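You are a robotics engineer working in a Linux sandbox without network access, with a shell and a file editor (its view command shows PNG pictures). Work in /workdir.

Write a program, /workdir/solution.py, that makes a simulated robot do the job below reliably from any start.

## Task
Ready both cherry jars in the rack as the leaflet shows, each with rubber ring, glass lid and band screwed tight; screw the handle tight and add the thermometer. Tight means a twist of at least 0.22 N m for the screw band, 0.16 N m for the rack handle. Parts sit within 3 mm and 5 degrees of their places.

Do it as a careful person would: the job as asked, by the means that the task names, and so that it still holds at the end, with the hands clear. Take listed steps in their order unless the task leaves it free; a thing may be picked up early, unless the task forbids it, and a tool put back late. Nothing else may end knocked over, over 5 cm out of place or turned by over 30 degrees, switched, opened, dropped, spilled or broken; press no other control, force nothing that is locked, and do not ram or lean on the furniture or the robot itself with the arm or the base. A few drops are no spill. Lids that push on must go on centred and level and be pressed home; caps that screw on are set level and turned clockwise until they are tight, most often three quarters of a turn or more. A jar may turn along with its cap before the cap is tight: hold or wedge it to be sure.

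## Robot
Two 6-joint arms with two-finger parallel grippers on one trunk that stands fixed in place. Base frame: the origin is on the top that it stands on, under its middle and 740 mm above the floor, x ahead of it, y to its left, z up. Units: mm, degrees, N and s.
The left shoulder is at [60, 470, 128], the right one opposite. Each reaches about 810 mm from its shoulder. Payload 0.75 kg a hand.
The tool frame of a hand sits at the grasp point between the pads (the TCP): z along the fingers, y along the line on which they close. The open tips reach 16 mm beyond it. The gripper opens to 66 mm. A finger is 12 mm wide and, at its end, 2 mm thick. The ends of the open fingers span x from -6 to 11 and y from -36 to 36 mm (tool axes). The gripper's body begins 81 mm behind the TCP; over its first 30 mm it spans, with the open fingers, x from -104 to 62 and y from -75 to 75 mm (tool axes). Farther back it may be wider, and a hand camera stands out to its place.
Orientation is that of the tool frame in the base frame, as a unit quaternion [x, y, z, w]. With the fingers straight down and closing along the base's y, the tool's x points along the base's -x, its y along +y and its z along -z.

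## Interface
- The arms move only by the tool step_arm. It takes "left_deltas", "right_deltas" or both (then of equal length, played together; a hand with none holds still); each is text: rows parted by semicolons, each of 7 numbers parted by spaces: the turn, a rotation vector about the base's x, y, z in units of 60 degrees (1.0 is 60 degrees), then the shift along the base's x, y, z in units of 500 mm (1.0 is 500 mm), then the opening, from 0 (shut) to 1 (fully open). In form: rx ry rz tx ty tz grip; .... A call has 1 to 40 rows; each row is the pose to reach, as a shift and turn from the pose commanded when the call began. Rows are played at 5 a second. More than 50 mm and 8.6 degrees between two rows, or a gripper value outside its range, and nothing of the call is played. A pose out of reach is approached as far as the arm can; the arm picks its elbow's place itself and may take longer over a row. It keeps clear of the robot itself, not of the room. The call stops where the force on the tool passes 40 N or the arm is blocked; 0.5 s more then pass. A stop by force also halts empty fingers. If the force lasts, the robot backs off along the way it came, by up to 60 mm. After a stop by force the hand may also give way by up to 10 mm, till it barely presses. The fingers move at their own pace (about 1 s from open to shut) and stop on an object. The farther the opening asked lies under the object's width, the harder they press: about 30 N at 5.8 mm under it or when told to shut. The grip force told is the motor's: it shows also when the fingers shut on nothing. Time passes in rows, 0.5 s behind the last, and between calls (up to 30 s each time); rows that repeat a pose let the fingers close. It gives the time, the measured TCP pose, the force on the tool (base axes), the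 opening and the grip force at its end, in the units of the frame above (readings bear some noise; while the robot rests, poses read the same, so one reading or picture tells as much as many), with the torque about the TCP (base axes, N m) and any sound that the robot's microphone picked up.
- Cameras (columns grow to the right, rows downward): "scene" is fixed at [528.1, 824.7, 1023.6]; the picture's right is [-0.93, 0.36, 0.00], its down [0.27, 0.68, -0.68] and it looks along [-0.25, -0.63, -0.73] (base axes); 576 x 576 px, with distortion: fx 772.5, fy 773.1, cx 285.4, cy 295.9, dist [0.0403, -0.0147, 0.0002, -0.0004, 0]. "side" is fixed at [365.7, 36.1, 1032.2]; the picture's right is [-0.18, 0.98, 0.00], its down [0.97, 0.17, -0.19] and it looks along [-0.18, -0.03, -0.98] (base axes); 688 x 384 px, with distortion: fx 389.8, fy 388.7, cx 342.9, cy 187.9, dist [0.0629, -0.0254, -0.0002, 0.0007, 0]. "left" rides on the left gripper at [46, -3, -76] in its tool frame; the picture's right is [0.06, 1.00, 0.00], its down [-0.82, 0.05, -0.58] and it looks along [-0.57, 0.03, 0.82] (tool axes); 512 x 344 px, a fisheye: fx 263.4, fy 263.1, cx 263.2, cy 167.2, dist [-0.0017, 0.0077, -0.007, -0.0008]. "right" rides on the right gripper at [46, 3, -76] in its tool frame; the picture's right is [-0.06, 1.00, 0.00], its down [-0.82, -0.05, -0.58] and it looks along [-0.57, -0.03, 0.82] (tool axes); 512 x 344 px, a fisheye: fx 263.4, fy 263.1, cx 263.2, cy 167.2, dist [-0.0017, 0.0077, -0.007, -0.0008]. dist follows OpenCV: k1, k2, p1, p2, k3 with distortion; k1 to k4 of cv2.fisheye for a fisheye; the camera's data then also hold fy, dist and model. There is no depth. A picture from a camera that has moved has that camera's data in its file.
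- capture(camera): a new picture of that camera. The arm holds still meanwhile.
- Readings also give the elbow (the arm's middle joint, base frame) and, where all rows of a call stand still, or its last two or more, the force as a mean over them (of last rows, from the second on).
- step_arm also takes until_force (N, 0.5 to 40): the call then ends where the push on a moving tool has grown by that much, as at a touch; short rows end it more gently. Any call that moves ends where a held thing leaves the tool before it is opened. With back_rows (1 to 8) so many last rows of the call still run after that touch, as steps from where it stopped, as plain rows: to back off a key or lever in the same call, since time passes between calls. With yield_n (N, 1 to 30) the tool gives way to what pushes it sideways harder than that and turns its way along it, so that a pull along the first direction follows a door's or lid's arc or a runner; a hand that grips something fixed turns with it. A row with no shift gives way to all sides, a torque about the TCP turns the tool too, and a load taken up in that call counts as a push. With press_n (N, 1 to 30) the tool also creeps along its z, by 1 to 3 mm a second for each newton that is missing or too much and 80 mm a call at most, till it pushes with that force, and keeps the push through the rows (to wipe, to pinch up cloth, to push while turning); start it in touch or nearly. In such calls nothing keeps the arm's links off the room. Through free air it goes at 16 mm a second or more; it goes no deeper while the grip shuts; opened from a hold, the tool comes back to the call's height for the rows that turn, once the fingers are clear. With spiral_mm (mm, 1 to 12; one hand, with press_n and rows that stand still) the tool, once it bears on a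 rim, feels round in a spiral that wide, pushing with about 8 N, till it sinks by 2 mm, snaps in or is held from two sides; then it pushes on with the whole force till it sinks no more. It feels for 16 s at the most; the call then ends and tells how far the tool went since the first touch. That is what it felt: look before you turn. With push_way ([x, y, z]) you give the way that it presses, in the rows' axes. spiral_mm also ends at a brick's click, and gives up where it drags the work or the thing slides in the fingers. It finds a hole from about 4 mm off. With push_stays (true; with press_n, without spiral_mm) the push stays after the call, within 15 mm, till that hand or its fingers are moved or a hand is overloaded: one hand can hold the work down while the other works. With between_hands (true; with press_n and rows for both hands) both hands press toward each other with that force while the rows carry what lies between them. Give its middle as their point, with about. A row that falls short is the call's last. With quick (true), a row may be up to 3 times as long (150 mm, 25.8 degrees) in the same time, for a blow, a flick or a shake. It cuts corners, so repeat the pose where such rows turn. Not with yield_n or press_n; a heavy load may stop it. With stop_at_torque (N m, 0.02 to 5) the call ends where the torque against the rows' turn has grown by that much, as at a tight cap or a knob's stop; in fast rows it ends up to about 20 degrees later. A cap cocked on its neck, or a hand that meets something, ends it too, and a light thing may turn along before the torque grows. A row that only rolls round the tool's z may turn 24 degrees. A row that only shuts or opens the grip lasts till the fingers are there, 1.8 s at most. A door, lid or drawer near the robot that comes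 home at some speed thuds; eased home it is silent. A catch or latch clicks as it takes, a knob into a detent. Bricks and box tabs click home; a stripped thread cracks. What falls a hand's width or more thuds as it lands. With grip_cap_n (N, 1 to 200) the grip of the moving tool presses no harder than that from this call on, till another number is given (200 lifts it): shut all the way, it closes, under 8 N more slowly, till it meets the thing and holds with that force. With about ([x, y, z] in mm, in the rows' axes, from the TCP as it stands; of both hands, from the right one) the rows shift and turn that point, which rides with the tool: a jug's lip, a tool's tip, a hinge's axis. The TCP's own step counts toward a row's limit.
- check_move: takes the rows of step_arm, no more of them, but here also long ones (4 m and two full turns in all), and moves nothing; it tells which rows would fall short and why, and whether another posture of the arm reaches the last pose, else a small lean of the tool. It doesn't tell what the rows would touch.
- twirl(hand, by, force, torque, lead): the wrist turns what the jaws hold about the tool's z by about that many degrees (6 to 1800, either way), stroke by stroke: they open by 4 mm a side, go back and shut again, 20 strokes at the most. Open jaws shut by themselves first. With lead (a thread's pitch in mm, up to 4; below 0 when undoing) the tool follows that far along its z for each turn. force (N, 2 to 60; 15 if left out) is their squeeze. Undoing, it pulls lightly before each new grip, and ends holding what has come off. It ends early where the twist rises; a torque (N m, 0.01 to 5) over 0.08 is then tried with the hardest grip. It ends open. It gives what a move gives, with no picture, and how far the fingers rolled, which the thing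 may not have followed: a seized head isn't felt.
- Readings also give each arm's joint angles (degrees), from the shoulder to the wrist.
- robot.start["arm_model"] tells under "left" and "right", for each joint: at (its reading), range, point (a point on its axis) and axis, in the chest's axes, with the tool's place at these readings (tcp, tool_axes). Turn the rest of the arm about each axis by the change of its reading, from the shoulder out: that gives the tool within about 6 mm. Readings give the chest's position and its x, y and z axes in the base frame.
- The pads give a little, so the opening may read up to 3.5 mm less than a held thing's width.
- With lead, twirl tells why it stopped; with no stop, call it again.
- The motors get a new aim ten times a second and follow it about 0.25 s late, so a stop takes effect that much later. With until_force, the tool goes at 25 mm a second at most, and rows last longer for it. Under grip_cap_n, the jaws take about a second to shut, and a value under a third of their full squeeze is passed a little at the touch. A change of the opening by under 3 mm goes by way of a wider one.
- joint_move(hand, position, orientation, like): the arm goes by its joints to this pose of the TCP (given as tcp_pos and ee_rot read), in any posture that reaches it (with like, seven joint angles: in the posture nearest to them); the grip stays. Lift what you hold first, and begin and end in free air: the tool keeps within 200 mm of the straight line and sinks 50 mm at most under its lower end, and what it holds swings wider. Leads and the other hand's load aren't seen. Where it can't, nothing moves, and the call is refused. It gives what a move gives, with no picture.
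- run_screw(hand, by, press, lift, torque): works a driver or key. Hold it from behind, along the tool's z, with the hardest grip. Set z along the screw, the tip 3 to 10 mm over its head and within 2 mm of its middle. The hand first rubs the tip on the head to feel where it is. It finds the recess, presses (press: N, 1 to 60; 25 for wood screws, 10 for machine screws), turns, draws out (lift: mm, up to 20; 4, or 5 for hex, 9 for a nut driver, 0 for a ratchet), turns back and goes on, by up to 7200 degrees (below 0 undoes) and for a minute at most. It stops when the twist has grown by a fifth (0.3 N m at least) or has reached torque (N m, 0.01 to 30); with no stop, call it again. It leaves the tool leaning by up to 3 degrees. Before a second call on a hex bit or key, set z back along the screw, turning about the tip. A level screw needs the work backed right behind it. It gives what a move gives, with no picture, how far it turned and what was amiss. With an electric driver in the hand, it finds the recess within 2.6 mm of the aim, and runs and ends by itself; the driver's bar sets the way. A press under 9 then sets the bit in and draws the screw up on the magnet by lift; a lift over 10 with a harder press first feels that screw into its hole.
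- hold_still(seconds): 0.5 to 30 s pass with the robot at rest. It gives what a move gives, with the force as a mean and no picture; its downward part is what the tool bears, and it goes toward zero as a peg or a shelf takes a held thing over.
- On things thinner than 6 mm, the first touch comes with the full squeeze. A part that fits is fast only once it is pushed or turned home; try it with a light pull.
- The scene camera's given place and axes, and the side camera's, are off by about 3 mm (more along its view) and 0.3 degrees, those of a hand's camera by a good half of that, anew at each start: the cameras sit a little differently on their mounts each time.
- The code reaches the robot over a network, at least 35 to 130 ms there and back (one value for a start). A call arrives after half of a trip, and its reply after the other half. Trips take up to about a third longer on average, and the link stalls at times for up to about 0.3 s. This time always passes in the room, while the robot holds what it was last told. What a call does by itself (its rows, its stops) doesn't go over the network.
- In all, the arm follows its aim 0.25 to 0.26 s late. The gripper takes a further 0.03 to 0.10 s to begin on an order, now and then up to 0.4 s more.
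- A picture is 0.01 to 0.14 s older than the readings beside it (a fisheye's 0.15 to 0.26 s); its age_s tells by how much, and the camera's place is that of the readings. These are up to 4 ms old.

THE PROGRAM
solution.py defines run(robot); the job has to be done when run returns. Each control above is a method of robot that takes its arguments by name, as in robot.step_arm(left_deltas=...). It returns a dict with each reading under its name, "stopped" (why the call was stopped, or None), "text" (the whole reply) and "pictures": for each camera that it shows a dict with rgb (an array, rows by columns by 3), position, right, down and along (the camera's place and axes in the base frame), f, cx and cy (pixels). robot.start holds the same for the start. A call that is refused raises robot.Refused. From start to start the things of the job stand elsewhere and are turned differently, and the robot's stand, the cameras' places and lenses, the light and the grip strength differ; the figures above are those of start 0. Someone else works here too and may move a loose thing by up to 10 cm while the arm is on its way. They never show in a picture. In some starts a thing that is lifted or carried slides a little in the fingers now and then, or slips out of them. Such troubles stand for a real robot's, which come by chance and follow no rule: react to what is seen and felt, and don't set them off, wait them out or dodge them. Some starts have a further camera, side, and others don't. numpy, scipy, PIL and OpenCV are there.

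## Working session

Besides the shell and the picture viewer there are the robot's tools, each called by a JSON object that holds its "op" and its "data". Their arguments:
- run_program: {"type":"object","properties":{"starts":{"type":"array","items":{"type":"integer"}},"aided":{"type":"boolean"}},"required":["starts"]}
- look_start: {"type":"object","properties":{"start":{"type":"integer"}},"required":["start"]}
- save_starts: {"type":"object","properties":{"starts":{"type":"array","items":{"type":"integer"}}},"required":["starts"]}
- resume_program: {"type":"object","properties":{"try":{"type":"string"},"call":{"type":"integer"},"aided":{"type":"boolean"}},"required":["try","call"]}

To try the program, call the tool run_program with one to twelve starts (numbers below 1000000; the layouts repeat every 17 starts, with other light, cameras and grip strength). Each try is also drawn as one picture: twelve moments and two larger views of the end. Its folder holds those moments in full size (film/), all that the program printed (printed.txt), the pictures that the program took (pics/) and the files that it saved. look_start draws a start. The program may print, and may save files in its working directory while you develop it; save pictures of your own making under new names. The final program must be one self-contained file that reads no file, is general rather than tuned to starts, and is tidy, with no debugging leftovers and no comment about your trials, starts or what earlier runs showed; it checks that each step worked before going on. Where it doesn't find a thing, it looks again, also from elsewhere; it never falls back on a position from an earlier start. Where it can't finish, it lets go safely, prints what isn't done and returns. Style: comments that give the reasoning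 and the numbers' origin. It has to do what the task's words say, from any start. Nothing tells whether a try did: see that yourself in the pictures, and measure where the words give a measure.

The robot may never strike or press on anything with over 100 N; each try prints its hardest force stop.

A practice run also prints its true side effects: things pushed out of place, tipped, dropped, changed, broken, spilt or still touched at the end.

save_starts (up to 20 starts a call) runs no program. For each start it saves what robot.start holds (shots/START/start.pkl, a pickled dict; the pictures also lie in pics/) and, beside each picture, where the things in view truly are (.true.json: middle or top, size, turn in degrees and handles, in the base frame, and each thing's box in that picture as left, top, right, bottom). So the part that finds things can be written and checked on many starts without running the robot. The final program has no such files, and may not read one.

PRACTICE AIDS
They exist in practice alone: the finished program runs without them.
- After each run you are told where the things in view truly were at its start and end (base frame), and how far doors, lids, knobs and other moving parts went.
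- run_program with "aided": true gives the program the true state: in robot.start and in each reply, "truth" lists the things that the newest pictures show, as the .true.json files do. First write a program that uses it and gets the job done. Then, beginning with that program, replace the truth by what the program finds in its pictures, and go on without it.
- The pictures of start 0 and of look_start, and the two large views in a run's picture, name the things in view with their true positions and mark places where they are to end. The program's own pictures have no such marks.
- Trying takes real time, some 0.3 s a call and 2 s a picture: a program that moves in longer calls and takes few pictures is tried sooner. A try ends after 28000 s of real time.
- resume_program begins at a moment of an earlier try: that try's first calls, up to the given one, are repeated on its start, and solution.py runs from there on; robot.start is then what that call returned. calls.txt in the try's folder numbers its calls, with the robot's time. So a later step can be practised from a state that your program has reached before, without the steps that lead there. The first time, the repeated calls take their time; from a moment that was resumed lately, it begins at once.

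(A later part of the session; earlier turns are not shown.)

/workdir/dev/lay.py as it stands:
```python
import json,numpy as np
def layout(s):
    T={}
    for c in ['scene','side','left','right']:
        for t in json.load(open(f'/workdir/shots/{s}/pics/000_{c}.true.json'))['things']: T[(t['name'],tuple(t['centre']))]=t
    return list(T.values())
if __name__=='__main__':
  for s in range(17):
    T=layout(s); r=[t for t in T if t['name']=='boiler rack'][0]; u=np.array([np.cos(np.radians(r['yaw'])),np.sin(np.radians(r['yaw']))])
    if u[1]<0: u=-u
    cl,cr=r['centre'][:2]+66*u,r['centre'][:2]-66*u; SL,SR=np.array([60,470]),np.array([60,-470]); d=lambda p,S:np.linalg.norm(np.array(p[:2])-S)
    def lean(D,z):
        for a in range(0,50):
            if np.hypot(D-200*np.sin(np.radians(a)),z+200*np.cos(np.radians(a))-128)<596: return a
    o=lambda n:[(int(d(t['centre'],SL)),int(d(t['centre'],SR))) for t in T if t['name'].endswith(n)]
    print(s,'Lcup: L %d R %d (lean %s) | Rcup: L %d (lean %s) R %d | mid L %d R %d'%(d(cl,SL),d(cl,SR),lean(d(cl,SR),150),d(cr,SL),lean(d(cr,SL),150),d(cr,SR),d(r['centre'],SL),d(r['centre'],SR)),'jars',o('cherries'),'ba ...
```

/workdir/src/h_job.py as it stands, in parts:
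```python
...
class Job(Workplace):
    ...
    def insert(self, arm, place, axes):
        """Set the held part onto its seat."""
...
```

```bash
cd /workdir && cat dev/fake.py dev/ed.py dev/lib.py dev/build.sh; ls; ls dev
```

```text
# dry run: ideal arm with play, perception replaced by the layout's truth; checks planning on all layouts
import sys,pickle,json,time,numpy as np
sys.path.insert(0,'/workdir'); sys.path.insert(0,'/workdir/dev')
import solution as S
from lay import layout
from scipy.spatial.transform import Rotation as Rot
class Fake:
    class Refused(Exception): pass
    def __init__(s,n):
        s.start=pickle.load(open(f'/workdir/shots/{n}/start.pkl','rb')); s.T=s.start['truth']=layout(n); s.st={k:v for k,v in s.start.items() if k not in('pictures','text')}; s.arm={h:S.Arm(s,h) for h in('left','right')}; s.n=0; s.rows=0; s.pics=0; s.width={'left':0,'right':0}; s.qmax=np.zeros(6)
    def step_arm(s,**k):
        s.n+=1
        for h,a in s.arm.items():
            if h+'_deltas' not in k: continue
            p0,R0=a.pose(); pp,RR=p0,R0; rows=k[h+'_deltas'].split(';'); assert len(rows)<=40; s.rows+=len(rows)
            for r in rows:
                v=np.array(r.split(),float); p=p0+v[3:6]*500; R=S.spin(v[:3]*60*S.DEG)@R0
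                assert np.linalg.norm(p-pp)<50 and np.linalg.norm(S.turn_of(R@RR.T))<8.6*S.DEG; pp,RR=p,R
                qc=a.joints_for(p,R,a.q); a.q=qc; c=qc+S.DRAG_PER_NM*a.weights(qc); pl=.9*a.play_at(qc); a.qr=np.clip(getattr(a,'qr',c),c-pl,c+pl)
                assert abs(qc[5])<175*S.DEG and abs(qc[3])<175*S.DEG and 8*S.DEG<qc[4]<126*S.DEG and qc[2]>2*S.DEG and -104*S.DEG<qc[1]<70*S.DEG,qc/S.DEG
            a.qr=a.qr+.1*(c-a.qr)
            pr,Rr=a.pose(a.qr); q=np.insert(a.qr,2,0)/S.DEG
            s.st.update({h+'_tcp_pos':pr,h+'_ee_rot':Rot.from_matrix(Rr).as_quat(),h+'_joint angles':q,h+'_opening':max(v[6]*66,s.width[h] if v[6]==0 else 0)})
            s.st[h+'_wrist_torque']=[0,0,.4 if s.n%23==0 else 0]
        s.st['t']=s.rows/5+s.n*.65
        return dict(s.st)
    def capture(s,camera): s.pics+=1; return dict(pictures=s.start['pictures'],stopped=None)
GRASP,HOLD,PICK=S.Job.grasp,S.Job.hold_jar,S.Job.pick
def dry(n,verbose):
    f=Fake(n); rk=[t for t in f.T if t['name']=='boiler rack'][0]; rack=np.array([*rk['centre'][:2],rk['yaw']*S.DEG])
    S.dump=lambda:None
    S.dbg=lambda *a: print(*[round(float(x),1) if isinstance(x,float) else x for x in a][:(3 if a[0]=='TROUBLE' else 99)]) if a[0] in verbose else None
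    S.show_truth=lambda:''
    S.fit_mount=lambda *a:np.zeros(3); S.match_holes=lambda *a:(rack,[0],None); S.calibrate=lambda a,m,s,r:(rack,[0]); S.has_colour=lambda *a:True
    S.holes_near=lambda *a:([0],0,np.zeros(3)); S.plainly_shows=lambda *a:False
    S.measure=lambda g,*a,**k: S.Part(g.kind,g.foot,g.axis,1.)
    S.Arm.twist=lambda a,n=1: .4 if n>1 or np.random.rand()<.05 else 0
    gone=[]
    S.spot=lambda view,kind,area: [S.Part(kind,[*t['centre'][:2],kind.rest],support=1.) for t in f.T if t['name']==S.NAMES.get(kind.name,kind.name) and all(S.apart(t['centre'],g)>5 for g in gone)]
    def grasp(self,arm,part,*a): gone.append(part.foot); f.width[arm.side]=part.kind.width; return GRASP(self,arm,part,*a)
    def hold(self,arm,*a): f.width[arm.side]=58; return HOLD(self,arm,*a)
    S.Job.grasp=grasp; S.Job.hold_jar=hold
    if hasattr(S,'jar_offset'): S.jar_offset=lambda *a:np.zeros(3)
    S.across_ribs=lambda v,r:next((t['yaw'] for t in f.T if t['name']=='ring board'),-80)*S.DEG
    t0=time.time(); S.run(f); print('start',n,'calls',f.n,'rows',f.rows,'pics',f.pics,'t %.0f'%f.st['t'],'%.0fs'%(time.time()-t0),flush=True)
if __name__=='__main__':
    for n in sys.argv[2:]: dry(int(n),sys.argv[1].split(','))
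def sub(path, old, new):
    path='/workdir/src/'+path; s = open(path).read()
    assert s.count(old) == 1, (path, old, s.count(old))
    open(path, 'w').write(s.replace(old, new))
def between(path, a, b, new):
    path='/workdir/src/'+path; s = open(path).read(); i = s.index(a); j = s.index(b, i) if b else len(s)
    open(path, 'w').write(s[:i] + new + s[j:])
import sys, pickle, glob, os, numpy as np
sys.path.insert(0,'/workdir/dev')
for f in sorted(glob.glob('/workdir/src/[a-h]_*.py')):
    if 'dev_' not in f: exec(compile(open(f).read(),f,'exec'))
np.set_printoptions(precision=2, suppress=True, linewidth=220)
def dbg(*a): pass
class R: pass
def load(run):
    LOG=pickle.load(open('/workdir/runs/%s/log.pkl'%run,'rb'))
    r=R(); r.start=LOG[0][2]
    arms={s:Arm(r,s) for s in('left','right')}
    return LOG,arms
def views_of(LOG,arms,want=None):
    out={}; truth=LOG[0][2].get('truth')
    for i,(n,k,o) in enumerate(LOG):
        if 'left_tcp_pos' in o:
            for a in arms.values(): a.read(o)
        truth=o.get('truth') or truth
        if n=='capture' and k['camera'] in arms and (want is None or want(i)):
            v=View(o['pictures'][k['camera']],arms[k['camera']]); v.raw=o['pictures'][k['camera']]['rgb']; v.truth=truth; v.i=i; out[i]=v
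    return out
def big(v,box,scale,curves=(),pts=()):
    x0,y0,x1,y1=[int(b) for b in box]
    M=np.array([[scale,0,-(x0)*scale],[0,scale,-(y0)*scale]],float)
    im=cv2.warpAffine(np.ascontiguousarray(v.raw[...,::-1]),M,(int((x1-x0)*scale),int((y1-y0)*scale)),flags=cv2.INTER_CUBIC)
    C=[(0,255,0),(255,255,0),(0,255,255),(255,0,255),(255,128,0),(0,128,255),(255,255,255)]
    for c,col in zip(curves,C*5):
        for p in (v.project(c)-[x0,y0])*scale: cv2.circle(im,(int(round(p[0])),int(round(p[1]))),1,col,-1)
    for p in pts: cv2.circle(im,tuple(int(round(t)) for t in (p-[x0,y0])*scale),2,(0,0,255),-1)
    cv2.putText(im,str(v.i),(2,12),0,.45,(0,255,255))
    return im
def around(v,p,half,size=480,curves=(),pts=()):
    c=v.project(np.array(p,float)); return cv2.resize(big(v,(c[0]-half,c[1]-half,c[0]+half,c[1]+half),size/2/half,curves,pts),(size,size))
def circ(c,r,z=None,n=60):
    t=np.linspace(0,2*np.pi,n,endpoint=False); c=np.array([c[0],c[1],c[2] if z is None else z],float)
    return c+r*np.stack([np.cos(t),np.sin(t),0*t],1)
def sheet(ims,ncols,name):
    while len(ims)%ncols: ims.append(np.zeros_like(ims[0]))
    cv2.imwrite('/workdir/v/'+name,np.vstack([np.hstack(ims[i:i+ncols]) for i in range(0,len(ims),ncols)]))
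FLIP=np.array([7, 11, 12, 13, 8, 9, 10, 0, 4, 5, 6, 1, 2, 3])
NAMES = {'jar': 'open jar of cherries', 'thermometer': 'bottling thermometer'}
def getrun(run,want=None):
    LOG,arms=load(run); E,rack=pickle.load(open('/workdir/runs/%s/cal.pkl'%run,'rb'))
    for k in arms: arms[k].errors=E[k]
    return LOG,arms,rack,views_of(LOG,arms,(lambda i:i in want) if want else None)
def drawn(v,part,half=None,size=380,walls=None):
    cs=[part.foot+p@swing(UP,part.axis).T for w,p,t in outline(part,v,walls or part.kind.walls)]
    c=part.at((walls or part.kind.walls)[0].high); half=half or 263*1.5*part.kind.radius/np.linalg.norm(c-v.p)+6
    im=around(v,c,half,size,cs); cv2.putText(im,'%.2f'%part.support,(2,26),0,.45,(0,255,255)); return im
def resid(v,part,walls=None,window=3):
    out=[]
    for wall,points,tg in outline(part,v,walls or part.kind.walls):
        world=part.foot+points@swing(UP,part.axis).T
        px,n=v.across(world,tg@swing(UP,part.axis).T); keep=v.shows(px)
        off,sl=v.edges(wall.channel,px,n,window,wall.sign)
        ang=(np.arctan2(points[:,1],points[:,0])-bearing(v.p-part.foot))/DEG%360; o=np.argsort(ang)
        out.append('r%.1f: '%wall.radius+' '.join('%d:%.1f/%d'%(ang[k],off[k],sl[k]) for k in o[::3] if keep[k]))
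    return '\n   '.join(out)
#!/bin/bash
cd /workdir && cat src/{a_head,b_arm,c_view,d_calib,e_parts,f_plan,dev_log,g_place,h_job,${1:-z_devrun}}.py > solution.py && python3 -m py_compile solution.py
__pycache__
dev
pics
runs
shots
solution.py
src
src_old_1420
src_old_1730
src_old_1830
start0
v
an5.py
ba1.py
ba2.py
ba3.py
ba4.py
base0.py
base1.py
bore.pkl
bore.py
build.sh
c4.py
c5.py
cal2.pkl
cal3.pkl
cal9.pkl
cam.py
crop.py
ed.py
edge.py
fake.py
fing.py
fr.py
fr2.py
fr3.py
fz.py
g2.py
g3.py
gj.py
grid.py
hold.py
hold2.py
holes.py
jt.py
kin.py
lay.py
lib.py
plot.py
sets.pkl
sh.py
stiff.py
t1.py
t2.py
t3.py
t4.py
t5.py
t6.py
t7.py
t8.py
tg.py
th.py
th2.py
th3.py
track.py
track2.py
track3.py
track4.py
track5.py
tv.py
```

```bash
cd /workdir && cp -r src src_old_1915 && ls runs | tail -12; ls runs/*020* ; ls -d runs/020*; for d in runs/020*; do echo $d; done
```

```text
015_start9
016_start2
017_start2
018_start2
019_start15
019_start2
020_start10
020_start13
020_start15
020_start2
020_start7
020_start9
runs/020_start10:
cal.pkl
calls.txt
check.pkl
dev.txt
film
film.png
log.pkl
pics
printed.txt
solution.py

runs/020_start13:
cal.pkl
calls.txt
check.pkl
dev.txt
film
film.png
log.pkl
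pics
printed.txt
solution.py

runs/020_start15:
cal.pkl
calls.txt
check.pkl
dev.txt
film
film.png
log.pkl
pics
printed.txt
solution.py

runs/020_start2:
cal.pkl
calls.txt
check.pkl
dev.txt
film
film.png
log.pkl
pics
printed.txt
solution.py

runs/020_start7:
cal.pkl
calls.txt
check.pkl
dev.txt
film
film.png
log.pkl
pics
printed.txt
solution.py

runs/020_start9:
cal.pkl
calls.txt
check.pkl
dev.txt
film
film.png
log.pkl
pics
printed.txt
solution.py
runs/020_start10
runs/020_start13
runs/020_start15
runs/020_start2
runs/020_start7
runs/020_start9
runs/020_start10
runs/020_start13
runs/020_start15
runs/020_start2
runs/020_start7
runs/020_start9
```

```bash
cd /workdir && grep -n '#####' runs/020_start2/dev.txt; awk '/tightening the band at the first cup/,/tightening the band at the second cup/' runs/020_start2/dev.txt | grep -v '   lower' | cut -c1-170 | head -120
```

```text
1:0 ##### finding the rack and the parts t 0.0
42:104 ##### the jar at the first cup t 164.7
80:161 ##### the jar at the second cup t 251.1
110:207 ##### the rubber ring at the first cup t 309.4
137:248 ##### the rubber ring at the second cup t 363.9
188:318 ##### the glass lid at the second cup t 445.1
212:356 ##### the glass lid at the first cup t 492.8
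256:437 ##### the screw band at the second cup t 614.7
287:484 ##### the screw band at the first cup t 678.2
314:526 ##### tightening the band at the first cup t 732.3
449:706 ##### tightening the band at the second cup t 979.4
549:843 ##### the handle t 1170.2
577:892 ##### tightening the handle t 1241.3
754:1111 ##### the thermometer t 1555.3
526 ##### tightening the band at the first cup t 732.3
526 ===== hold left merit 16 heading -132 lean 84 roll -59 right roll 20 lean 0 stroke 100
536 holds 57.4 [ 1.14 -3.27  1.89] [-1.2  2.   0.4]
541 locate screw band [ 1.87 -2.38  0.82] 0.99 ('off', array([4.8, 0.6, 0.5]), [100.0, 129.0], 'tilt', 1)
550 gripped 53.1 [-0.35 -0.92  1.69] turn [ 0.24  0.04 -0.08]
551   wind 12 twist 0.02 [ 0.6  1.6 -0.1] 53.1 [-0.66 -1.23  1.4 ]
552   wind 24 twist -0.05 [-0.3  0.4  0.2] 53.1 [-0.54 -0.9   3.07]
553   wind 36 twist 0.04 [1.9 7.1 0.5] 53.1 [-0.84 -0.79  3.32]
554   wind 48 twist -0.00 [ 2.7 12.1  2.4] 53.1 [-0.99 -0.59  3.47]
555   wind 60 twist 0.00 [-0.5  2.  -2. ] 53.1 [-1.14 -0.52  3.24]
556   wind 72 twist -0.02 [-0.5  0.7 -2.7] 53.1 [-1.63 -0.45  3.23]
557   wind 84 twist 0.04 [-1.1 -5.  -3.9] 53.1 [-1.52 -0.68  4.86]
558   wind 96 twist 0.02 [-1.  -2.8 -2.5] 53.1 [-1.77 -0.94  5.14]
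559   wind 100 twist 0.01 [1.2 2.6 0.4] 53.1 [-0.83 -0.76  5.49]
563 locate screw band [-0.39 -0.05  3.02] 0.96 ('off', array([5.4, 0.6, 0.5]), [101.0, 131.0], 'tilt', 1)
563 stroke r rack [186, -18, 22] y91.0 t0 | erries [186, -83, 61] y77.0 t0 | r ring [185, 46, 108] y136.0 t1 | ss lid [186, -83, 114] y123.0 t0 | erries [185, 47, 63] y14
573 gripped 53.1 [-0.19  0.23 -1.26] turn [0.75 0.33 0.02]
574   wind 12 twist 0.07 [1.1 6.3 0.1] 53.1 [-0.17  0.25 -1.15]
575   wind 24 twist 0.04 [1.5 8.3 0.3] 53.1 [-0.24  0.15 -1.08]
576   wind 36 twist 0.05 [ 3.4 14.8  3.9] 53.1 [-0.24  0.22 -1.21]
577   wind 48 twist 0.06 [1.2 3.7 0.5] 53.1 [-0.29  0.21 -1.2 ]
578   wind 60 twist 0.05 [ 1.7  6.4 -0.5] 53.1 [-0.35  0.29 -1.22]
579   wind 72 twist 0.06 [ 3.8 15.7  3.6] 53.1 [-0.42  0.37 -1.35]
580   wind 84 twist 0.07 [ 1.3  3.3 -0.2] 53.1 [-0.36  0.35 -1.19]
581   wind 96 twist 0.04 [1.4 5.8 0.2] 53.1 [-0.45  0.29 -1.22]
582   wind 100 twist 0.05 [ 2.2 10.7  2.1] 53.1 [ 0.06 -0.48 -0.34]
586 locate screw band [ 0.03 -0.68  4.8 ] 0.93 ('off', array([4.4, 0.9, 0.1]), [102.0, 131.0], 'tilt', 1)
586 stroke r rack [186, -18, 22] y91.0 t0 | erries [186, -84, 61] y77.0 t0 | r ring [185, 45, 110] y136.0 t1 | ss lid [186, -83, 114] y123.0 t0 | erries [185, 46, 65] y14
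594 gripped 52.8 [-0.18 -0.73  0.43] turn [ 0.88  0.34 -0.2 ]
595   wind 12 twist 0.02 [1.1 3.9 0.6] 52.8 [-0.15 -0.73  0.52]
596   wind 24 twist 0.06 [0.7 2.9 0.7] 52.8 [-0.46 -0.52  0.28]
597   wind 36 twist 0.04 [ 1.3  3.5 -0.5] 52.8 [-0.04 -0.65  0.64]
598   wind 48 twist 0.05 [ 1.1  5.6 -0.1] 52.8 [-0.21 -0.58  0.6 ]
599   wind 60 twist 0.05 [ 2.5 14.9  2.7] 52.8 [-0.26 -0.44  0.54]
600   wind 72 twist 0.05 [ 3.9 14.5  3.6] 52.8 [-0.21 -0.51  0.27]
601   wind 84 twist 0.07 [ 3.  13.5  0.7] 52.8 [-0.59 -0.21  0.01]
602   wind 96 twist 0.05 [1.2 6.  0.3] 52.8 [-0.67 -0.09  0.04]
603   wind 100 twist 0.07 [1.  3.9 0.5] 52.8 [-1.07 -0.41  0.45]
607 locate screw band [ 0.03 -0.54  5.48] 0.96 ('off', array([5.5, 0.4, 0.6]), [101.0, 131.0], 'tilt', 1)
607 stroke r rack [186, -19, 22] y91.0 t0 | erries [186, -84, 61] y77.0 t0 | r ring [185, 45, 110] y136.0 t1 | ss lid [185, -84, 114] y123.0 t0 | erries [185, 46, 65] y14
617 gripped 53.4 [-0.    0.   -1.03] turn [0.75 0.28 0.33]
618   wind 12 twist 0.06 [ 3.  13.3  4.5] 53.4 [-0.19  0.26 -1.37]
619   wind 24 twist 0.04 [ 3.  10.   0.1] 53.4 [-0.29  0.24 -1.59]
620   wind 36 twist 0.04 [ 2. 10.  0.] 53.4 [-0.16 -0.08 -1.29]
621   wind 48 twist 0.05 [3.6 7.8 0. ] 53.4 [-0.12 -0.16 -1.52]
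622   wind 60 twist 0.02 [0.8 4.6 0.5] 53.4 [-0.21 -0.33 -1.25]
623   wind 72 twist 0.07 [ 2.9  9.1 -0.1] 53.4 [-0.35 -0.13 -1.37]
624   wind 84 twist 0.06 [ 2.1 10.5  0.1] 53.4 [-0.37 -0.27 -1.13]
625   wind 96 twist -0.01 [-0.2  0.8 -0.1] 53.4 [-0.54 -0.07 -1.1 ]
626   wind 100 twist 0.05 [ 0.  -1.5 -1.8] 53.4 [-0.66 -0.17 -0.9 ]
630 locate screw band [-0.36 -0.2   6.32] 0.95 ('off', array([5.1, 1.2, 0.3]), [101.0, 131.0], 'tilt', 1)
630 stroke r rack [186, -19, 22] y91.0 t0 | erries [186, -85, 61] y77.0 t0 | r ring [184, 45, 111] y136.0 t1 | ss lid [185, -84, 114] y123.0 t0 | erries [185, 46, 66] y14
641 gripped 52.5 [ 0.04 -0.06 -1.54] turn [ 0.97  0.29 -0.04]
642   wind 12 twist 0.08 [ 1.6  6.8 -0.3] 52.5 [ 0.06 -0.21 -1.37]
643   wind 24 twist 0.07 [1.2 6.6 0.7] 52.5 [-0.22 -0.23 -1.31]
644   wind 36 twist 0.05 [ 2. 10.  0.] 52.5 [-0.43 -0.28 -1.22]
645   wind 48 twist 0.04 [0.9 3.7 0.5] 52.5 [-0.44 -0.05 -1.06]
646   wind 60 twist 0.08 [1.3 2.5 0.2] 52.5 [-0.53  0.1  -0.93]
647   wind 72 twist 0.05 [ 0.8  2.4 -0.4] 52.5 [-0.57  0.28 -0.86]
648   wind 84 twist 0.04 [1.3 2.8 0.3] 52.5 [-0.68  0.19 -0.39]
649   wind 96 twist 0.04 [ -1.4  -8.4 -11.3] 52.5 [-0.55 -0.74  0.69]
650   wind 100 twist 0.06 [ -3.  -11.2 -14.6] 52.5 [-0.4  -0.81  1.55]
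654 locate screw band [-0.21 -0.28  7.34] 0.95 ('off', array([4.9, 0.9, 0.2]), [100.0, 131.0], 'tilt', 2)
654 stroke r rack [186, -20, 22] y91.0 t0 | erries [186, -85, 61] y77.0 t0 | r ring [184, 45, 112] y136.0 t2 | ss lid [186, -85, 114] y123.0 t0 | erries [185, 46, 67] y14
665 gripped 53.4 [-0.11 -1.63  0.36] turn [ 0.29 -0.48 -0.04]
666   wind 12 twist 0.08 [0.4 1.5 1. ] 53.4 [-0.44 -1.76  0.57]
667   wind 24 twist 0.07 [-1.3 -9.2 -3.5] 53.4 [-0.61 -1.99  1.52]
668   wind 36 twist 0.10 [-0.8 -8.6 -5.2] 53.4 [-1.02 -2.03  2.02]
669   wind 48 twist 0.07 [-1.  -6.4 -3.1] 53.4 [-1.36 -1.86  2.03]
670   wind 60 twist 0.07 [-1.  -6.7 -5.8] 53.4 [-1.76 -1.86  2.45]
671   wind 72 twist 0.03 [ -1.1  -8.6 -12.9] 53.4 [-2.05 -1.84  3.35]
672   wind 84 twist 0.07 [-1.1 -5.3 -9.6] 53.4 [-2.37 -1.42  3.58]
673   wind 96 twist 0.04 [ -2.7  -7.7 -10.3] 53.4 [-2.39 -0.93  3.65]
674   wind 100 twist 0.09 [-0.6 -1.4 -6.8] 53.4 [-2.47 -0.74  3.74]
678 locate screw band [-0.05 -0.27  7.4 ] 0.91 ('off', array([4.8, 0.6, 0.6]), [100.0, 130.0], 'tilt', 2)
678 stroke r rack [186, -20, 22] y91.0 t0 | erries [186, -85, 61] y77.0 t0 | r ring [184, 45, 112] y136.0 t2 | ss lid [186, -85, 114] y123.0 t0 | erries [185, 46, 67] y14
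686 gripped 52.8 [ 0.26 -0.8  -2.12] turn [ 0.88  0.13 -0.02]
687   wind 12 twist 0.06 [ 0.3  3.9 -0.9] 52.8 [-0.03 -1.04 -2.05]
688   wind 24 twist 0.04 [ 1.5  6.1 -0.7] 52.8 [-0.56 -0.8  -2.35]
689   wind 36 twist 0.09 [-0.3 -1.3  0.2] 52.8 [-0.69 -0.9  -2.14]
693   wind 48 twist 0.22 [-0.2 -1.2 -0.3] 52.8 [-1.1  -0.8  -1.65]
697   wind 52 twist 0.40 [0.4 4.5 0.2] 52.8 [-1.32 -0.67 -1.32]
701 locate screw band [-0.89  0.1   7.19] 0.98 ('off', array([3.9, 0.7, 0.3]), [99.0, 130.0], 'tilt', 2)
701 TIGHT [0.01 0.05 0.07 0.05 0.06 0.09 0.4 ] 6.5 True r rack [186, -20, 22] y91.0 t0 | erries [186, -85, 61] y77.0 t0 | r ring [184, 45, 112] y136.0 t2 | ss lid [186, -
706 ##### tightening the band at the second cup t 979.4
```

```bash
cd /workdir && awk '/tightening the handle/,/the thermometer t/' runs/020_start2/dev.txt | grep -v '   lower' | cut -c1-130 | awk 'NR<45 || NR>125'; cat runs/020_start2/printed.txt | head; sed -n 1,12p runs/020_start2/calls.txt | cut -c1-200
```

```text
892 ##### tightening the handle t 1241.3
892 ===== handle right 12 0.0 29
900 locate rack handle [ 2.14  2.35 -0.56] 0.88 ('off', array([ 4.8,  1.2, -1.1]), [17.0, 180.0], 'tilt', 0)
908 gripped 30.7 [-0.15 -0.74 -1.32] turn [ 0.55  0.39 -0.47]
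909   wind 12 twist 0.06 [3.1 8.2 2.3] 30.7 [-0.08 -0.78 -1.32]
910   wind 24 twist 0.07 [1.1 4.3 0.1] 30.7 [-0.16 -0.8  -1.7 ]
911   wind 36 twist 0.08 [2.6 7.  0.6] 30.7 [-0.3  -0.81 -1.73]
912   wind 48 twist 0.06 [ 2.   7.1 -0.5] 30.7 [-0.39 -0.95 -1.73]
913   wind 60 twist 0.03 [1.4 3.5 0. ] 30.7 [-0.38 -0.79 -1.67]
914   wind 72 twist 0.07 [1.  2.4 0.5] 30.7 [-0.17 -0.88 -1.64]
915   wind 84 twist 0.02 [ 1.1  1.9 -0.5] 30.7 [-0.05 -0.93 -1.63]
916   wind 96 twist 0.07 [2.  7.1 0.5] 30.7 [-0.12 -0.91 -1.71]
917   wind 108 twist 0.05 [1.1 5.4 0. ] 30.7 [-0.06 -1.29 -1.83]
918   wind 120 twist 0.02 [ 0.  -1.2 -7.5] 30.7 [-0.09 -1.35 -1.77]
919   wind 132 twist 0.05 [ 0.   0.7 -0.3] 30.7 [-0.09 -1.81 -1.64]
920   wind 144 twist 0.08 [-1.2 -7.1 -7. ] 30.7 [-0.99 -3.26 -1.87]
921   wind 156 twist 0.06 [-0.9 -6.1 -5.9] 30.7 [-1.11 -3.46 -1.89]
922   wind 168 twist 0.05 [-2.5 -9.9 -9.5] 30.7 [-1.28 -3.53 -1.86]
923   wind 180 twist 0.06 [ -2.8 -11.6  -9. ] 30.7 [-1.38 -3.53 -1.84]
924   wind 192 twist 0.04 [-2.6 -9.3 -6.6] 30.7 [-1.44 -3.51 -1.91]
925   wind 204 twist 0.10 [-2.8 -8.4 -7.8] 30.7 [-1.51 -3.53 -1.9 ]
926   wind 216 twist 0.08 [ -3.3 -11.4  -9.5] 30.7 [-1.56 -3.6  -1.75]
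927   wind 228 twist 0.05 [-3.  -9.3 -7.9] 30.7 [-1.92 -3.33 -1.73]
928   wind 240 twist 0.05 [-2.  -7.  -5.7] 30.7 [-1.92 -3.22 -1.79]
929   wind 252 twist 0.05 [-1.5 -4.5 -2. ] 30.7 [-2.16 -3.02 -1.9 ]
930   wind 264 twist 0.04 [-2.3 -8.7 -8.6] 30.7 [-2.35 -3.04 -1.9 ]
931   wind 276 twist 0.09 [-2.3 -7.1 -4.7] 30.7 [-2.48 -2.98 -1.91]
932   wind 280 twist 0.02 [-1.2 -3.8 -1.8] 30.7 [-2.54 -2.85 -2.  ]
938 locate rack handle [-2.58 -2.37 -0.28] 0.9 ('off', array([ 4.2,  0.8, -0.8]), [16.0, 179.0], 'tilt', 0)
938 stroke r rack [186, -20, 22] y84.0 t0 | erries [178, -86, 61] y73.0 t0 | r ring [192, 45, 106] y130.0 t0 | ss lid [178, -86, 1
944 gripped 30.7 [-0.44 -0.47  0.21] turn [ 0.04 -0.39  0.41]
945   wind 12 twist 0.08 [2.1 8.5 0.2] 30.7 [-0.43 -0.68  0.23]
946   wind 24 twist 0.04 [ 1.2  4.7 -0.5] 30.7 [-0.5  -1.27  0.33]
947   wind 36 twist 0.04 [ 0.   0.2 -1.6] 30.7 [-0.6  -1.47  0.44]
948   wind 48 twist 0.07 [ 1.6  3.5 -1.2] 30.7 [-0.94 -2.26  0.23]
949   wind 60 twist 0.03 [ 0.8  0.9 -1.3] 30.7 [-0.84 -2.4   0.24]
950   wind 72 twist 0.10 [ 1.9 -1.4 -1.6] 30.7 [-0.79 -2.88  0.17]
951   wind 84 twist 0.07 [ 0.7 -3.4 -3.5] 30.7 [-1.39 -3.44  0.11]
952   wind 96 twist 0.03 [-1.4 -8.3 -8.4] 30.7 [-1.64 -3.92  0.1 ]
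953   wind 108 twist 0.06 [-0.8 -5.6 -6.2] 30.7 [-1.85 -4.04  0.09]
954   wind 120 twist 0.06 [-2.8 -8.9 -8. ] 30.7 [-2.55 -4.3  -0.11]
955   wind 132 twist 0.07 [ -2.3 -10.7  -9. ] 30.7 [-2.82 -4.45 -0.09]
956   wind 144 twist 0.05 [-1.9 -9.7 -6.8] 30.7 [-3.12 -4.39 -0.06]
957   wind 156 twist 0.04 [ -2.7 -11.2  -8.5] 30.7 [-3.29 -4.   -0.15]
1074   wind 168 twist 0.07 [-3.  -8.2 -5.6] 30.7 [-2.06 -3.45 -1.55]
1075   wind 180 twist 0.03 [ 0.1 -1.5  0.6] 30.7 [-2.35 -2.45 -1.65]
1076   wind 192 twist 0.05 [0.4 5.  3.4] 30.7 [-2.09 -1.82 -1.67]
1077   wind 204 twist 0.10 [0.9 6.7 5.2] 30.7 [-2.06 -1.8  -1.73]
1078   wind 216 twist 0.09 [1.3 6.2 2.4] 30.7 [-1.75 -1.73 -1.73]
1079   wind 228 twist 0.03 [-0.6  1.3 -0.2] 30.7 [-1.82 -1.51 -1.75]
1080   wind 240 twist 0.06 [-1.1  0.6  0. ] 30.7 [-1.74 -1.17 -1.72]
1081   wind 252 twist 0.03 [ 0.7  3.9 -0.5] 30.7 [-1.79 -1.1  -1.84]
1082   wind 264 twist 0.03 [0.2 3.3 0.2] 30.7 [-1.76 -0.91 -1.94]
1083   wind 276 twist 0.06 [-0.7  3.4 -0.4] 30.7 [-1.68 -0.66 -1.92]
1084   wind 280 twist 0.06 [1.6 6.6 1.7] 30.7 [-1.67 -0.79 -1.98]
1090 locate rack handle [-1.68 -0.85 -0.64] 0.92 ('off', array([ 4.7,  1.1, -1. ]), [12.0, 175.0], 'tilt', 0)
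1090 stroke r rack [178, -26, 22] y65.0 t0 | erries [148, -86, 61] y53.0 t0 | r ring [206, 33, 106] y110.0 t0 | ss lid [148, -85, 
1098 gripped 30.7 [ 0.19 -0.52  0.62] turn [0.24 0.39 0.13]
1099   wind 12 twist 0.09 [ 2.4 10.5 -0.1] 30.7 [ 0.3  -0.75  0.54]
1103   wind 24 twist 0.21 [ 1.9  4.1 -0.2] 30.7 [ 0.35 -1.01  0.55]
1107   wind 28 twist 0.27 [ 2.1  5.  -0.2] 30.7 [ 0.39 -1.22  0.48]
1111 locate rack handle [ 0.2  -0.77 -0.49] 0.88 ('off', array([ 4.9,  1.4, -0.9]), [12.0, 175.0], 'tilt', 0)
1111 TIGHT [0.02 0.04 0.06 0.05 0.06 0.27] 4.96 True r rack [178, -27, 22] y64.0 t0 | erries [148, -86, 61] y52.0 t0 | r ring [207
1111 ##### the thermometer t 1555.3
1 3.8 s step_arm
2 7.9 s step_arm
3 12.2 s step_arm
4 13.3 s step_arm
5 13.4 s capture
6 17.1 s step_arm
7 18.4 s step_arm
8 18.4 s capture
9 21.4 s step_arm
10 22.6 s step_arm
11 22.7 s capture
12 25.6 s step_arm
```

```bash
cd /workdir && python3 - <<'E'
import re,glob
for d in sorted(glob.glob('runs/020*')):
    tot=0;last=0;tail=[]
    for l in open(d+'/dev.txt'):
        m=re.search(r'wind (\d+) twist (\S+)',l)
        if m:
            last=int(m[1]); tail.append((tot+last,float(m[2])))
        if ' stroke r' in l or re.match(r'\d+ stroke',l): tot+=last
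        if '===== hold' in l or '===== handle' in l: tot=0;tail=[];name=l.strip()[:100]
        if 'TIGHT' in l: print(d[-7:],name.split('=====')[1],'|',tail[-5:])
E
```

```text
start10  hold left merit 8 heading -132 lean 84 roll -53 right roll 20 lean 0 stroke 90 | [(510, 0.03), (522, 0.05), (534, 0.03), (540, 0.15), (552, 0.74)]
start10  hold left merit 16 heading -120 lean 84 roll -40 right roll 30 lean 0 stroke 100 | [(524, 0.05), (536, 0.02), (548, 0.18), (552, 0.33), (556, 0.42)]
start10  handle right 12 0.0 29 | [(1372, 0.03), (1384, 0.13), (1388, 0.15), (1392, 0.19), (1396, 0.25)]
start13  hold right merit 15 heading -222 lean 84 roll 61 left roll 70 lean 0 stroke 100 | [(536, 0.03), (548, 0.22), (552, 0.18), (556, 0.31), (560, 0.42)]
start13  hold right merit 15 heading -216 lean 84 roll 66 left roll 90 lean 0 stroke 100 | [(512, 0.02), (524, 0.06), (536, 0.06), (548, 0.18), (552, 0.35)]
start13  handle left 12 0.0 29 | [(1360, 0.06), (1372, 0.05), (1384, 0.06), (1396, 0.22), (1400, 0.29)]
start15  hold left merit 16 heading -168 lean 84 roll -96 right roll -10 lean 0 stroke 100 | [(536, 0.04), (548, 0.19), (552, 0.15), (556, 0.29), (560, 0.41)]
start15  hold right merit 9 heading -240 lean 78 roll 43 left roll 40 lean 12 stroke 60 | [(528, 0.09), (540, 0.04), (552, 0.18), (556, 0.29), (560, 0.44)]
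start15  handle right 12 0.0 29 | [(1424, 0.05), (1436, 0.11), (1448, 0.12), (1460, 0.24), (1464, 0.29)]
_start2  hold left merit 16 heading -132 lean 84 roll -59 right roll 20 lean 0 stroke 100 | [(612, 0.06), (624, 0.04), (636, 0.09), (648, 0.22), (652, 0.4)]
_start2  hold left merit 15 heading -156 lean 84 roll -79 right roll 0 lean 0 stroke 100 | [(512, 0.06), (524, 0.07), (536, 0.08), (548, 0.27), (552, 0.46)]
_start2  handle right 12 0.0 29 | [(1396, 0.06), (1400, 0.06), (1412, 0.09), (1424, 0.21), (1428, 0.27)]
_start7  hold left merit 16 heading -132 lean 84 roll -54 right roll 20 lean 0 stroke 100 | [(512, 0.05), (524, 0.04), (536, 0.03), (548, 0.24), (552, 0.46)]
_start7  hold right merit 2 heading -210 lean 84 roll 75 left roll 30 lean 21 stroke 60 | [(540, 0.02), (552, 0.21), (556, 0.21), (560, 0.22), (564, 0.46)]
_start7  handle right 12 0.0 29 | [(1348, 0.06), (1360, 0.06), (1372, 0.09), (1384, 0.09), (1396, 0.25)]
_start9  hold right merit 8 heading 24 lean 84 roll -49 left roll 10 lean 3 stroke 60 | [(636, 0.01), (648, 0.03), (660, 0.01), (672, 0.2), (676, 0.34)]
_start9  hold left merit 16 heading -120 lean 84 roll -44 right roll 30 lean 0 stroke 100 | [(548, 0.26), (552, 0.31), (556, 0.15), (560, 0.26), (564, 0.35)]
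_start9  handle right 12 0.0 29 | [(1400, 0.08), (1412, 0.14), (1416, 0.2), (1420, 0.24), (1424, 0.29)]
```

```bash
cd /workdir && cat dev/lay.py | head -30; python3 - <<'E'
import sys; sys.path.insert(0,'dev')
from lay import layout
for n in range(17):
    T=layout(n)
    print(n,' '.join('%s %s y%s'%(t['name'][-6:],[int(v) for v in t['centre'][:2]],t['yaw']) for t in T if t['name'] in('boiler rack','bottling thermometer','rack handle')))
E
```

```text
import json,numpy as np
def layout(s):
    T={}
    for c in ['scene','side','left','right']:
        for t in json.load(open(f'/workdir/shots/{s}/pics/000_{c}.true.json'))['things']: T[(t['name'],tuple(t['centre']))]=t
    return list(T.values())
if __name__=='__main__':
  for s in range(17):
    T=layout(s); r=[t for t in T if t['name']=='boiler rack'][0]; u=np.array([np.cos(np.radians(r['yaw'])),np.sin(np.radians(r['yaw']))])
    if u[1]<0: u=-u
    cl,cr=r['centre'][:2]+66*u,r['centre'][:2]-66*u; SL,SR=np.array([60,470]),np.array([60,-470]); d=lambda p,S:np.linalg.norm(np.array(p[:2])-S)
    def lean(D,z):
        for a in range(0,50):
            if np.hypot(D-200*np.sin(np.radians(a)),z+200*np.cos(np.radians(a))-128)<596: return a
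    o=lambda n:[(int(d(t['centre'],SL)),int(d(t['centre'],SR))) for t in T if t['name'].endswith(n)]
    print(s,'Lcup: L %d R %d (lean %s) | Rcup: L %d (lean %s) R %d | mid L %d R %d'%(d(cl,SL),d(cl,SR),lean(d(cl,SR),150),d(cr,SL),lean(d(cr,SL),150),d(cr,SR),d(r['centre'],SL),d(r['centre'],SR)),'jars',o('cherries'),'bands',o('band'),'hd',o('handle'))
0 r rack [141, 35] y78.0 ometer [18, 310] y107.0 handle [42, 233] y107.0
1 r rack [197, 2] y59.0 ometer [3, 188] y102.0 handle [20, 110] y102.0
2 r rack [186, -18] y91.0 ometer [61, 310] y72.0 handle [37, 234] y72.0
3 r rack [184, -26] y88.0 ometer [16, 203] y117.0 handle [52, 132] y117.0
4 r rack [213, -14] y76.0 ometer [36, 211] y70.0 handle [8, 136] y70.0
5 r rack [160, 5] y-73.0 ometer [217, -295] y-103.0 handle [235, -217] y-103.0
6 r rack [135, 9] y80.0 ometer [74, 287] y105.0 handle [95, 210] y105.0
7 r rack [152, -67] y84.0 ometer [27, 258] y109.0 handle [52, 183] y109.0
8 r rack [174, 10] y83.0 ometer [39, 267] y85.0 handle [32, 187] y85.0
9 r rack [171, -10] y-82.0 ometer [293, -259] y-78.0 handle [277, -181] y-78.0
10 r rack [157, -40] y-75.0 ometer [289, -305] y-65.0 handle [255, -233] y-65.0
11 r rack [171, 46] y89.0 ometer [43, 208] y57.0 handle [0, 141] y57.0
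12 r rack [165, 2] y-66.0 ometer [247, -266] y-59.0 handle [206, -198] y-59.0
13 r rack [190, 110] y71.0 ometer [39, 268] y97.0 handle [50, 189] y97.0
14 r rack [211, 12] y60.0 ometer [13, 220] y109.0 handle [38, 144] y109.0
15 r rack [179, -45] y61.0 ometer [-7, 261] y109.0 handle [19, 186] y109.0
16 r rack [137, 45] y95.0 ometer [-12, 260] y96.0 handle [-3, 180] y96.0
```

```bash
cd /workdir && for n in 7 15 10; do echo == $n; awk '/the thermometer t/,0' runs/020_start$n/dev.txt | grep -v '   lower' | cut -c1-150 | head -14; done
```

```text
== 7
1063 ##### the thermometer t 1474.7
1063 TROUBLE no thermometer is within reach r rack [151, -77, 22] y83.0 t0 | erries [143, -141, 61] y49.0 t0 | r ring [159, -10, 106] y165.0 t0 | ss l
1063 TROUBLE no thermometer is within reach r rack [151, -77, 22] y83.0 t0 | erries [143, -141, 61] y49.0 t0 | r ring [159, -10, 106] y165.0 t0 | ss l
1063 TROUBLE no thermometer is within reach r rack [151, -77, 22] y83.0 t0 | erries [143, -141, 61] y49.0 t0 | r ring [159, -10, 106] y165.0 t0 | ss l
1063 TROUBLE no thermometer is within reach r rack [151, -77, 22] y83.0 t0 | erries [143, -141, 61] y49.0 t0 | r ring [159, -10, 106] y165.0 t0 | ss l
1063 TROUBLE no thermometer is within reach r rack [151, -77, 22] y83.0 t0 | erries [143, -141, 61] y49.0 t0 | r ring [159, -10, 106] y165.0 t0 | ss l
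1063 TROUBLE no thermometer is within reach r rack [151, -77, 22] y83.0 t0 | erries [143, -141, 61] y49.0 t0 | r ring [159, -10, 106] y165.0 t0 | ss l
1063 FAILED the thermometer the thermometer could not be fitted
1066 END r rack [151, -77, 22] y83.0 t0 | erries [143, -141, 61] y49.0 t0 | r ring [159, -10, 106] y165.0 t0 | ss lid [142, -141, 114] y143.0 t0 | err
== 15
1051 ##### the thermometer t 1458.2
1051 ===== thermometer tube left -35.04 14.0
1060 locate tube [0. 0. 0.] 0.0 None
1060    again [0. 0. 0.] 0.0
1063 locate tube [ 4.3  -1.76  0.02] 0.39 None
1063    again [ 4.3  -1.76  0.02] 0.39
1066 locate tube [0. 0. 0.] 0.0 None
1066    again [0. 0. 0.] 0.0
1066 TROUBLE the tube is not where it was r rack [167, -57, 22] y11.0 t0 | erries [103, -68, 61] y14.0 t0 | r ring [232, -44, 106] y116.0 t0 | ss lid 
1069 ===== thermometer tube left -35.04 14.0
1073 locate tube [0. 0. 0.] 0.0 None
1073    again [0. 0. 0.] 0.0
1076 locate tube [ 6.72 -2.86  0.03] 0.23 None
1076    again [ 6.72 -2.86  0.03] 0.23
== 10
1000 ##### the thermometer t 1425.7
1000 ===== thermometer tube right 12.78 0.0
1006 locate tube [ 0.77  0.54 -0.15] 0.96 None
1006 pick thermometer [ 293.87 -302.05    3.18] heading 36
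1014 close [ 293.85 -301.89    4.52] [-0.06 -0.33  0.09] 1.0 ('off', array([ 4.9,  3.1, -1.5]), [6.0, 158.0], 'tilt', 0)
1021 gripped 11.2 [-0.22  0.3  -0.46] turn [-0.09  0.01  0.52]
1021 TROUBLE the fingers missed the thermometer r rack [157, -38, 22] y-75.0 t0 | erries [141, 26, 61] y-122.0 t0 | r ring [141, 26, 106] y-141.0 t0 |
1024 ===== thermometer tube right 12.69 0.0
1030 locate tube [-0.19  0.26  0.24] 1.0 None
1030 pick thermometer [ 293.92 -301.56    4.42] heading 36
1038 close [ 293.87 -301.9     4.62] [-0.1  -0.43  1.4 ] 1.0 ('off', array([ 4.9,  3.1, -1.4]), [6.0, 158.0], 'tilt', 0)
1045 gripped 11.2 [-0.43 -0.52 -1.66] turn [-0.53  0.13  0.27]
1045 TROUBLE the fingers missed the thermometer r rack [157, -38, 22] y-75.0 t0 | erries [141, 26, 61] y-122.0 t0 | r ring [141, 26, 106] y-141.0 t0 |
1048 ===== thermometer tube right 12.72 0.0
```

```bash
cd /workdir && grep -h SITS runs/020_start*/dev.txt | sed 's/^[0-9]* SITS //; s/(.off.*\]), \[/[/' | sort | cut -c1-110
```

```text
glass lid [ 0.32 -0.34 -0.17] tilt 3.96 0.67 True [108.0, 121.0], 'tilt', 0)
glass lid [ 0.81 -0.54  0.56] tilt 4.76 0.85 True [108.0, 121.0], 'tilt', 0)
glass lid [ 0.88 -1.61 -0.82] tilt 6.05 0.65 True [108.0, 121.0], 'tilt', 0)
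glass lid [ 0.89 -0.44 -0.03] tilt 6.08 0.67 True [108.0, 121.0], 'tilt', 0)
glass lid [-0.11  0.77 -0.49] tilt 2.22 0.71 True [108.0, 121.0], 'tilt', 0)
glass lid [-0.12  0.53  0.32] tilt 5.14 0.83 True [108.0, 121.0], 'tilt', 0)
glass lid [-0.3  -0.49  0.76] tilt 5.44 0.83 True [108.0, 121.0], 'tilt', 0)
glass lid [-0.43  0.57 -0.56] tilt 5.36 0.67 True [108.0, 121.0], 'tilt', 0)
glass lid [-0.52 -0.1   0.37] tilt 4.22 0.69 True [108.0, 121.0], 'tilt', 0)
glass lid [-0.63  0.3   0.89] tilt 6.34 0.77 True [108.0, 121.0], 'tilt', 0)
glass lid [0.28 1.3  0.16] tilt 3.36 0.71 True [108.0, 121.0], 'tilt', 0)
glass lid [0.48 1.61 0.78] tilt 5.06 0.88 True [108.0, 121.0], 'tilt', 0)
jar [ 0.15 -0.48  1.21] tilt 0.55 1.0 True [8.0, 114.0], 'tilt', 0)
jar [ 0.24 -0.78  0.46] tilt 0.62 1.0 True [8.0, 114.0], 'tilt', 0)
jar [-0.11  0.21  0.2 ] tilt 0.66 1.0 True [8.0, 114.0], 'tilt', 0)
jar [-0.29 -0.6   1.03] tilt 0.8 1.0 True [8.0, 114.0], 'tilt', 0)
jar [-0.42  0.24  0.88] tilt 0.47 1.0 True [8.0, 114.0], 'tilt', 0)
jar [-0.48  0.34  1.38] tilt 0.36 1.0 True [8.0, 114.0], 'tilt', 0)
jar [-0.52 -0.42  0.77] tilt 0.73 1.0 True [8.0, 114.0], 'tilt', 0)
jar [-1.28  0.12  1.24] tilt 0.49 1.0 True [8.0, 114.0], 'tilt', 0)
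jar [-1.34  2.16  1.08] tilt 0.77 1.0 True [8.0, 114.0], 'tilt', 0)
jar [-1.51  0.94  0.92] tilt 0.72 1.0 True [8.0, 114.0], 'tilt', 0)
jar [-1.58  0.28  1.26] tilt 0.55 1.0 True [8.0, 114.0], 'tilt', 0)
jar [0.01 0.7  1.82] tilt 0.49 1.0 True [8.0, 114.0], 'tilt', 0)
rack handle [ 1.1  -0.19 -0.6 ] tilt 0.58 0.94 True [17.0, 180.0], 'tilt', 0)
rack handle [ 1.68 -3.59 -1.52] tilt 0.94 0.92 True [17.0, 180.0], 'tilt', 0)
rack handle [-0.39 -0.1  -1.56] tilt 0.63 0.88 True [17.0, 180.0], 'tilt', 0)
rack handle [-0.71 -1.6  -1.26] tilt 0.75 0.94 True [17.0, 180.0], 'tilt', 0)
rack handle [-1.31 -2.66 -1.02] tilt 0.46 0.83 True [17.0, 180.0], 'tilt', 0)
rack handle [-1.76  2.32 -1.14] tilt 0.38 0.79 True [17.0, 180.0], 'tilt', 0)
rubber ring [ 0.1  -0.27 -0.23] tilt 2.01 1.0 True [104.0, 108.0], 'tilt', 0)
rubber ring [ 0.11  0.51 -0.22] tilt 0.44 0.98 True [104.0, 108.0], 'tilt', 0)
rubber ring [ 0.15  0.21 -0.71] tilt 1.14 0.98 True [104.0, 108.0], 'tilt', 0)
rubber ring [ 0.29  0.22 -0.74] tilt 1.69 0.98 True [104.0, 108.0], 'tilt', 0)
rubber ring [ 0.45 -0.37 -1.12] tilt 0.97 1.0 True [104.0, 108.0], 'tilt', 0)
rubber ring [ 0.48 -0.33 -0.78] tilt 0.2 0.98 True [104.0, 108.0], 'tilt', 0)
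rubber ring [ 1.1  -0.13 -0.68] tilt 1.07 1.0 True [104.0, 108.0], 'tilt', 0)
rubber ring [-1.11  0.26 -0.66] tilt 0.57 1.0 True [104.0, 108.0], 'tilt', 0)
rubber ring [-2.19 -0.22 -0.54] tilt 0.49 1.0 True [104.0, 108.0], 'tilt', 0)
rubber ring [0.2  0.68 0.25] tilt 0.29 0.85 True [104.0, 108.0], 'tilt', 0)
rubber ring [0.6  0.28 0.08] tilt 0.37 1.0 True [104.0, 108.0], 'tilt', 0)
rubber ring [1.6  0.   0.61] tilt 0.97 1.0 True [104.0, 108.0], 'tilt', 0)
screw band [ 0.04  0.5  -0.9 ] tilt 0.26 0.99 True [100.0, 128.0], 'tilt', 0)
screw band [ 0.17  0.07 -0.57] tilt 0.54 1.0 True [100.0, 128.0], 'tilt', 0)
screw band [ 0.2   0.05 -0.21] tilt 0.33 0.98 True [100.0, 129.0], 'tilt', 0)
screw band [ 0.43  1.24 -0.77] tilt 0.68 0.97 True [100.0, 128.0], 'tilt', 0)
screw band [ 0.53 -0.51 -0.22] tilt 0.43 0.99 True [100.0, 128.0], 'tilt', 0)
screw band [ 0.55  0.12 -0.33] tilt 0.49 0.98 True [100.0, 128.0], 'tilt', 0)
screw band [-0.05 -0.42  0.08] tilt 0.31 0.97 True [100.0, 128.0], 'tilt', 0)
screw band [-0.1  -0.03  0.38] tilt 0.46 0.99 True [100.0, 128.0], 'tilt', 0)
screw band [-0.27 -0.61  0.04] tilt 0.07 1.0 True [100.0, 128.0], 'tilt', 0)
screw band [-0.36 -0.74  0.27] tilt 0.67 1.0 True [100.0, 128.0], 'tilt', 0)
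screw band [-0.54 -0.12 -0.56] tilt 0.64 1.0 True [100.0, 128.0], 'tilt', 0)
screw band [-0.67 -0.2  -0.3 ] tilt 0.61 0.98 True [100.0, 128.0], 'tilt', 0)
thermometer [-4.97 -0.67  2.13] tilt 2.09 1.0 True [8.0, 160.0], 'tilt', 0)
thermometer [-5.56 -1.74  0.57] tilt 2.07 1.0 True [8.0, 160.0], 'tilt', 0)
thermometer [5.4  2.39 1.03] tilt 2.64 1.0 True [8.0, 160.0], 'tilt', 0)
```

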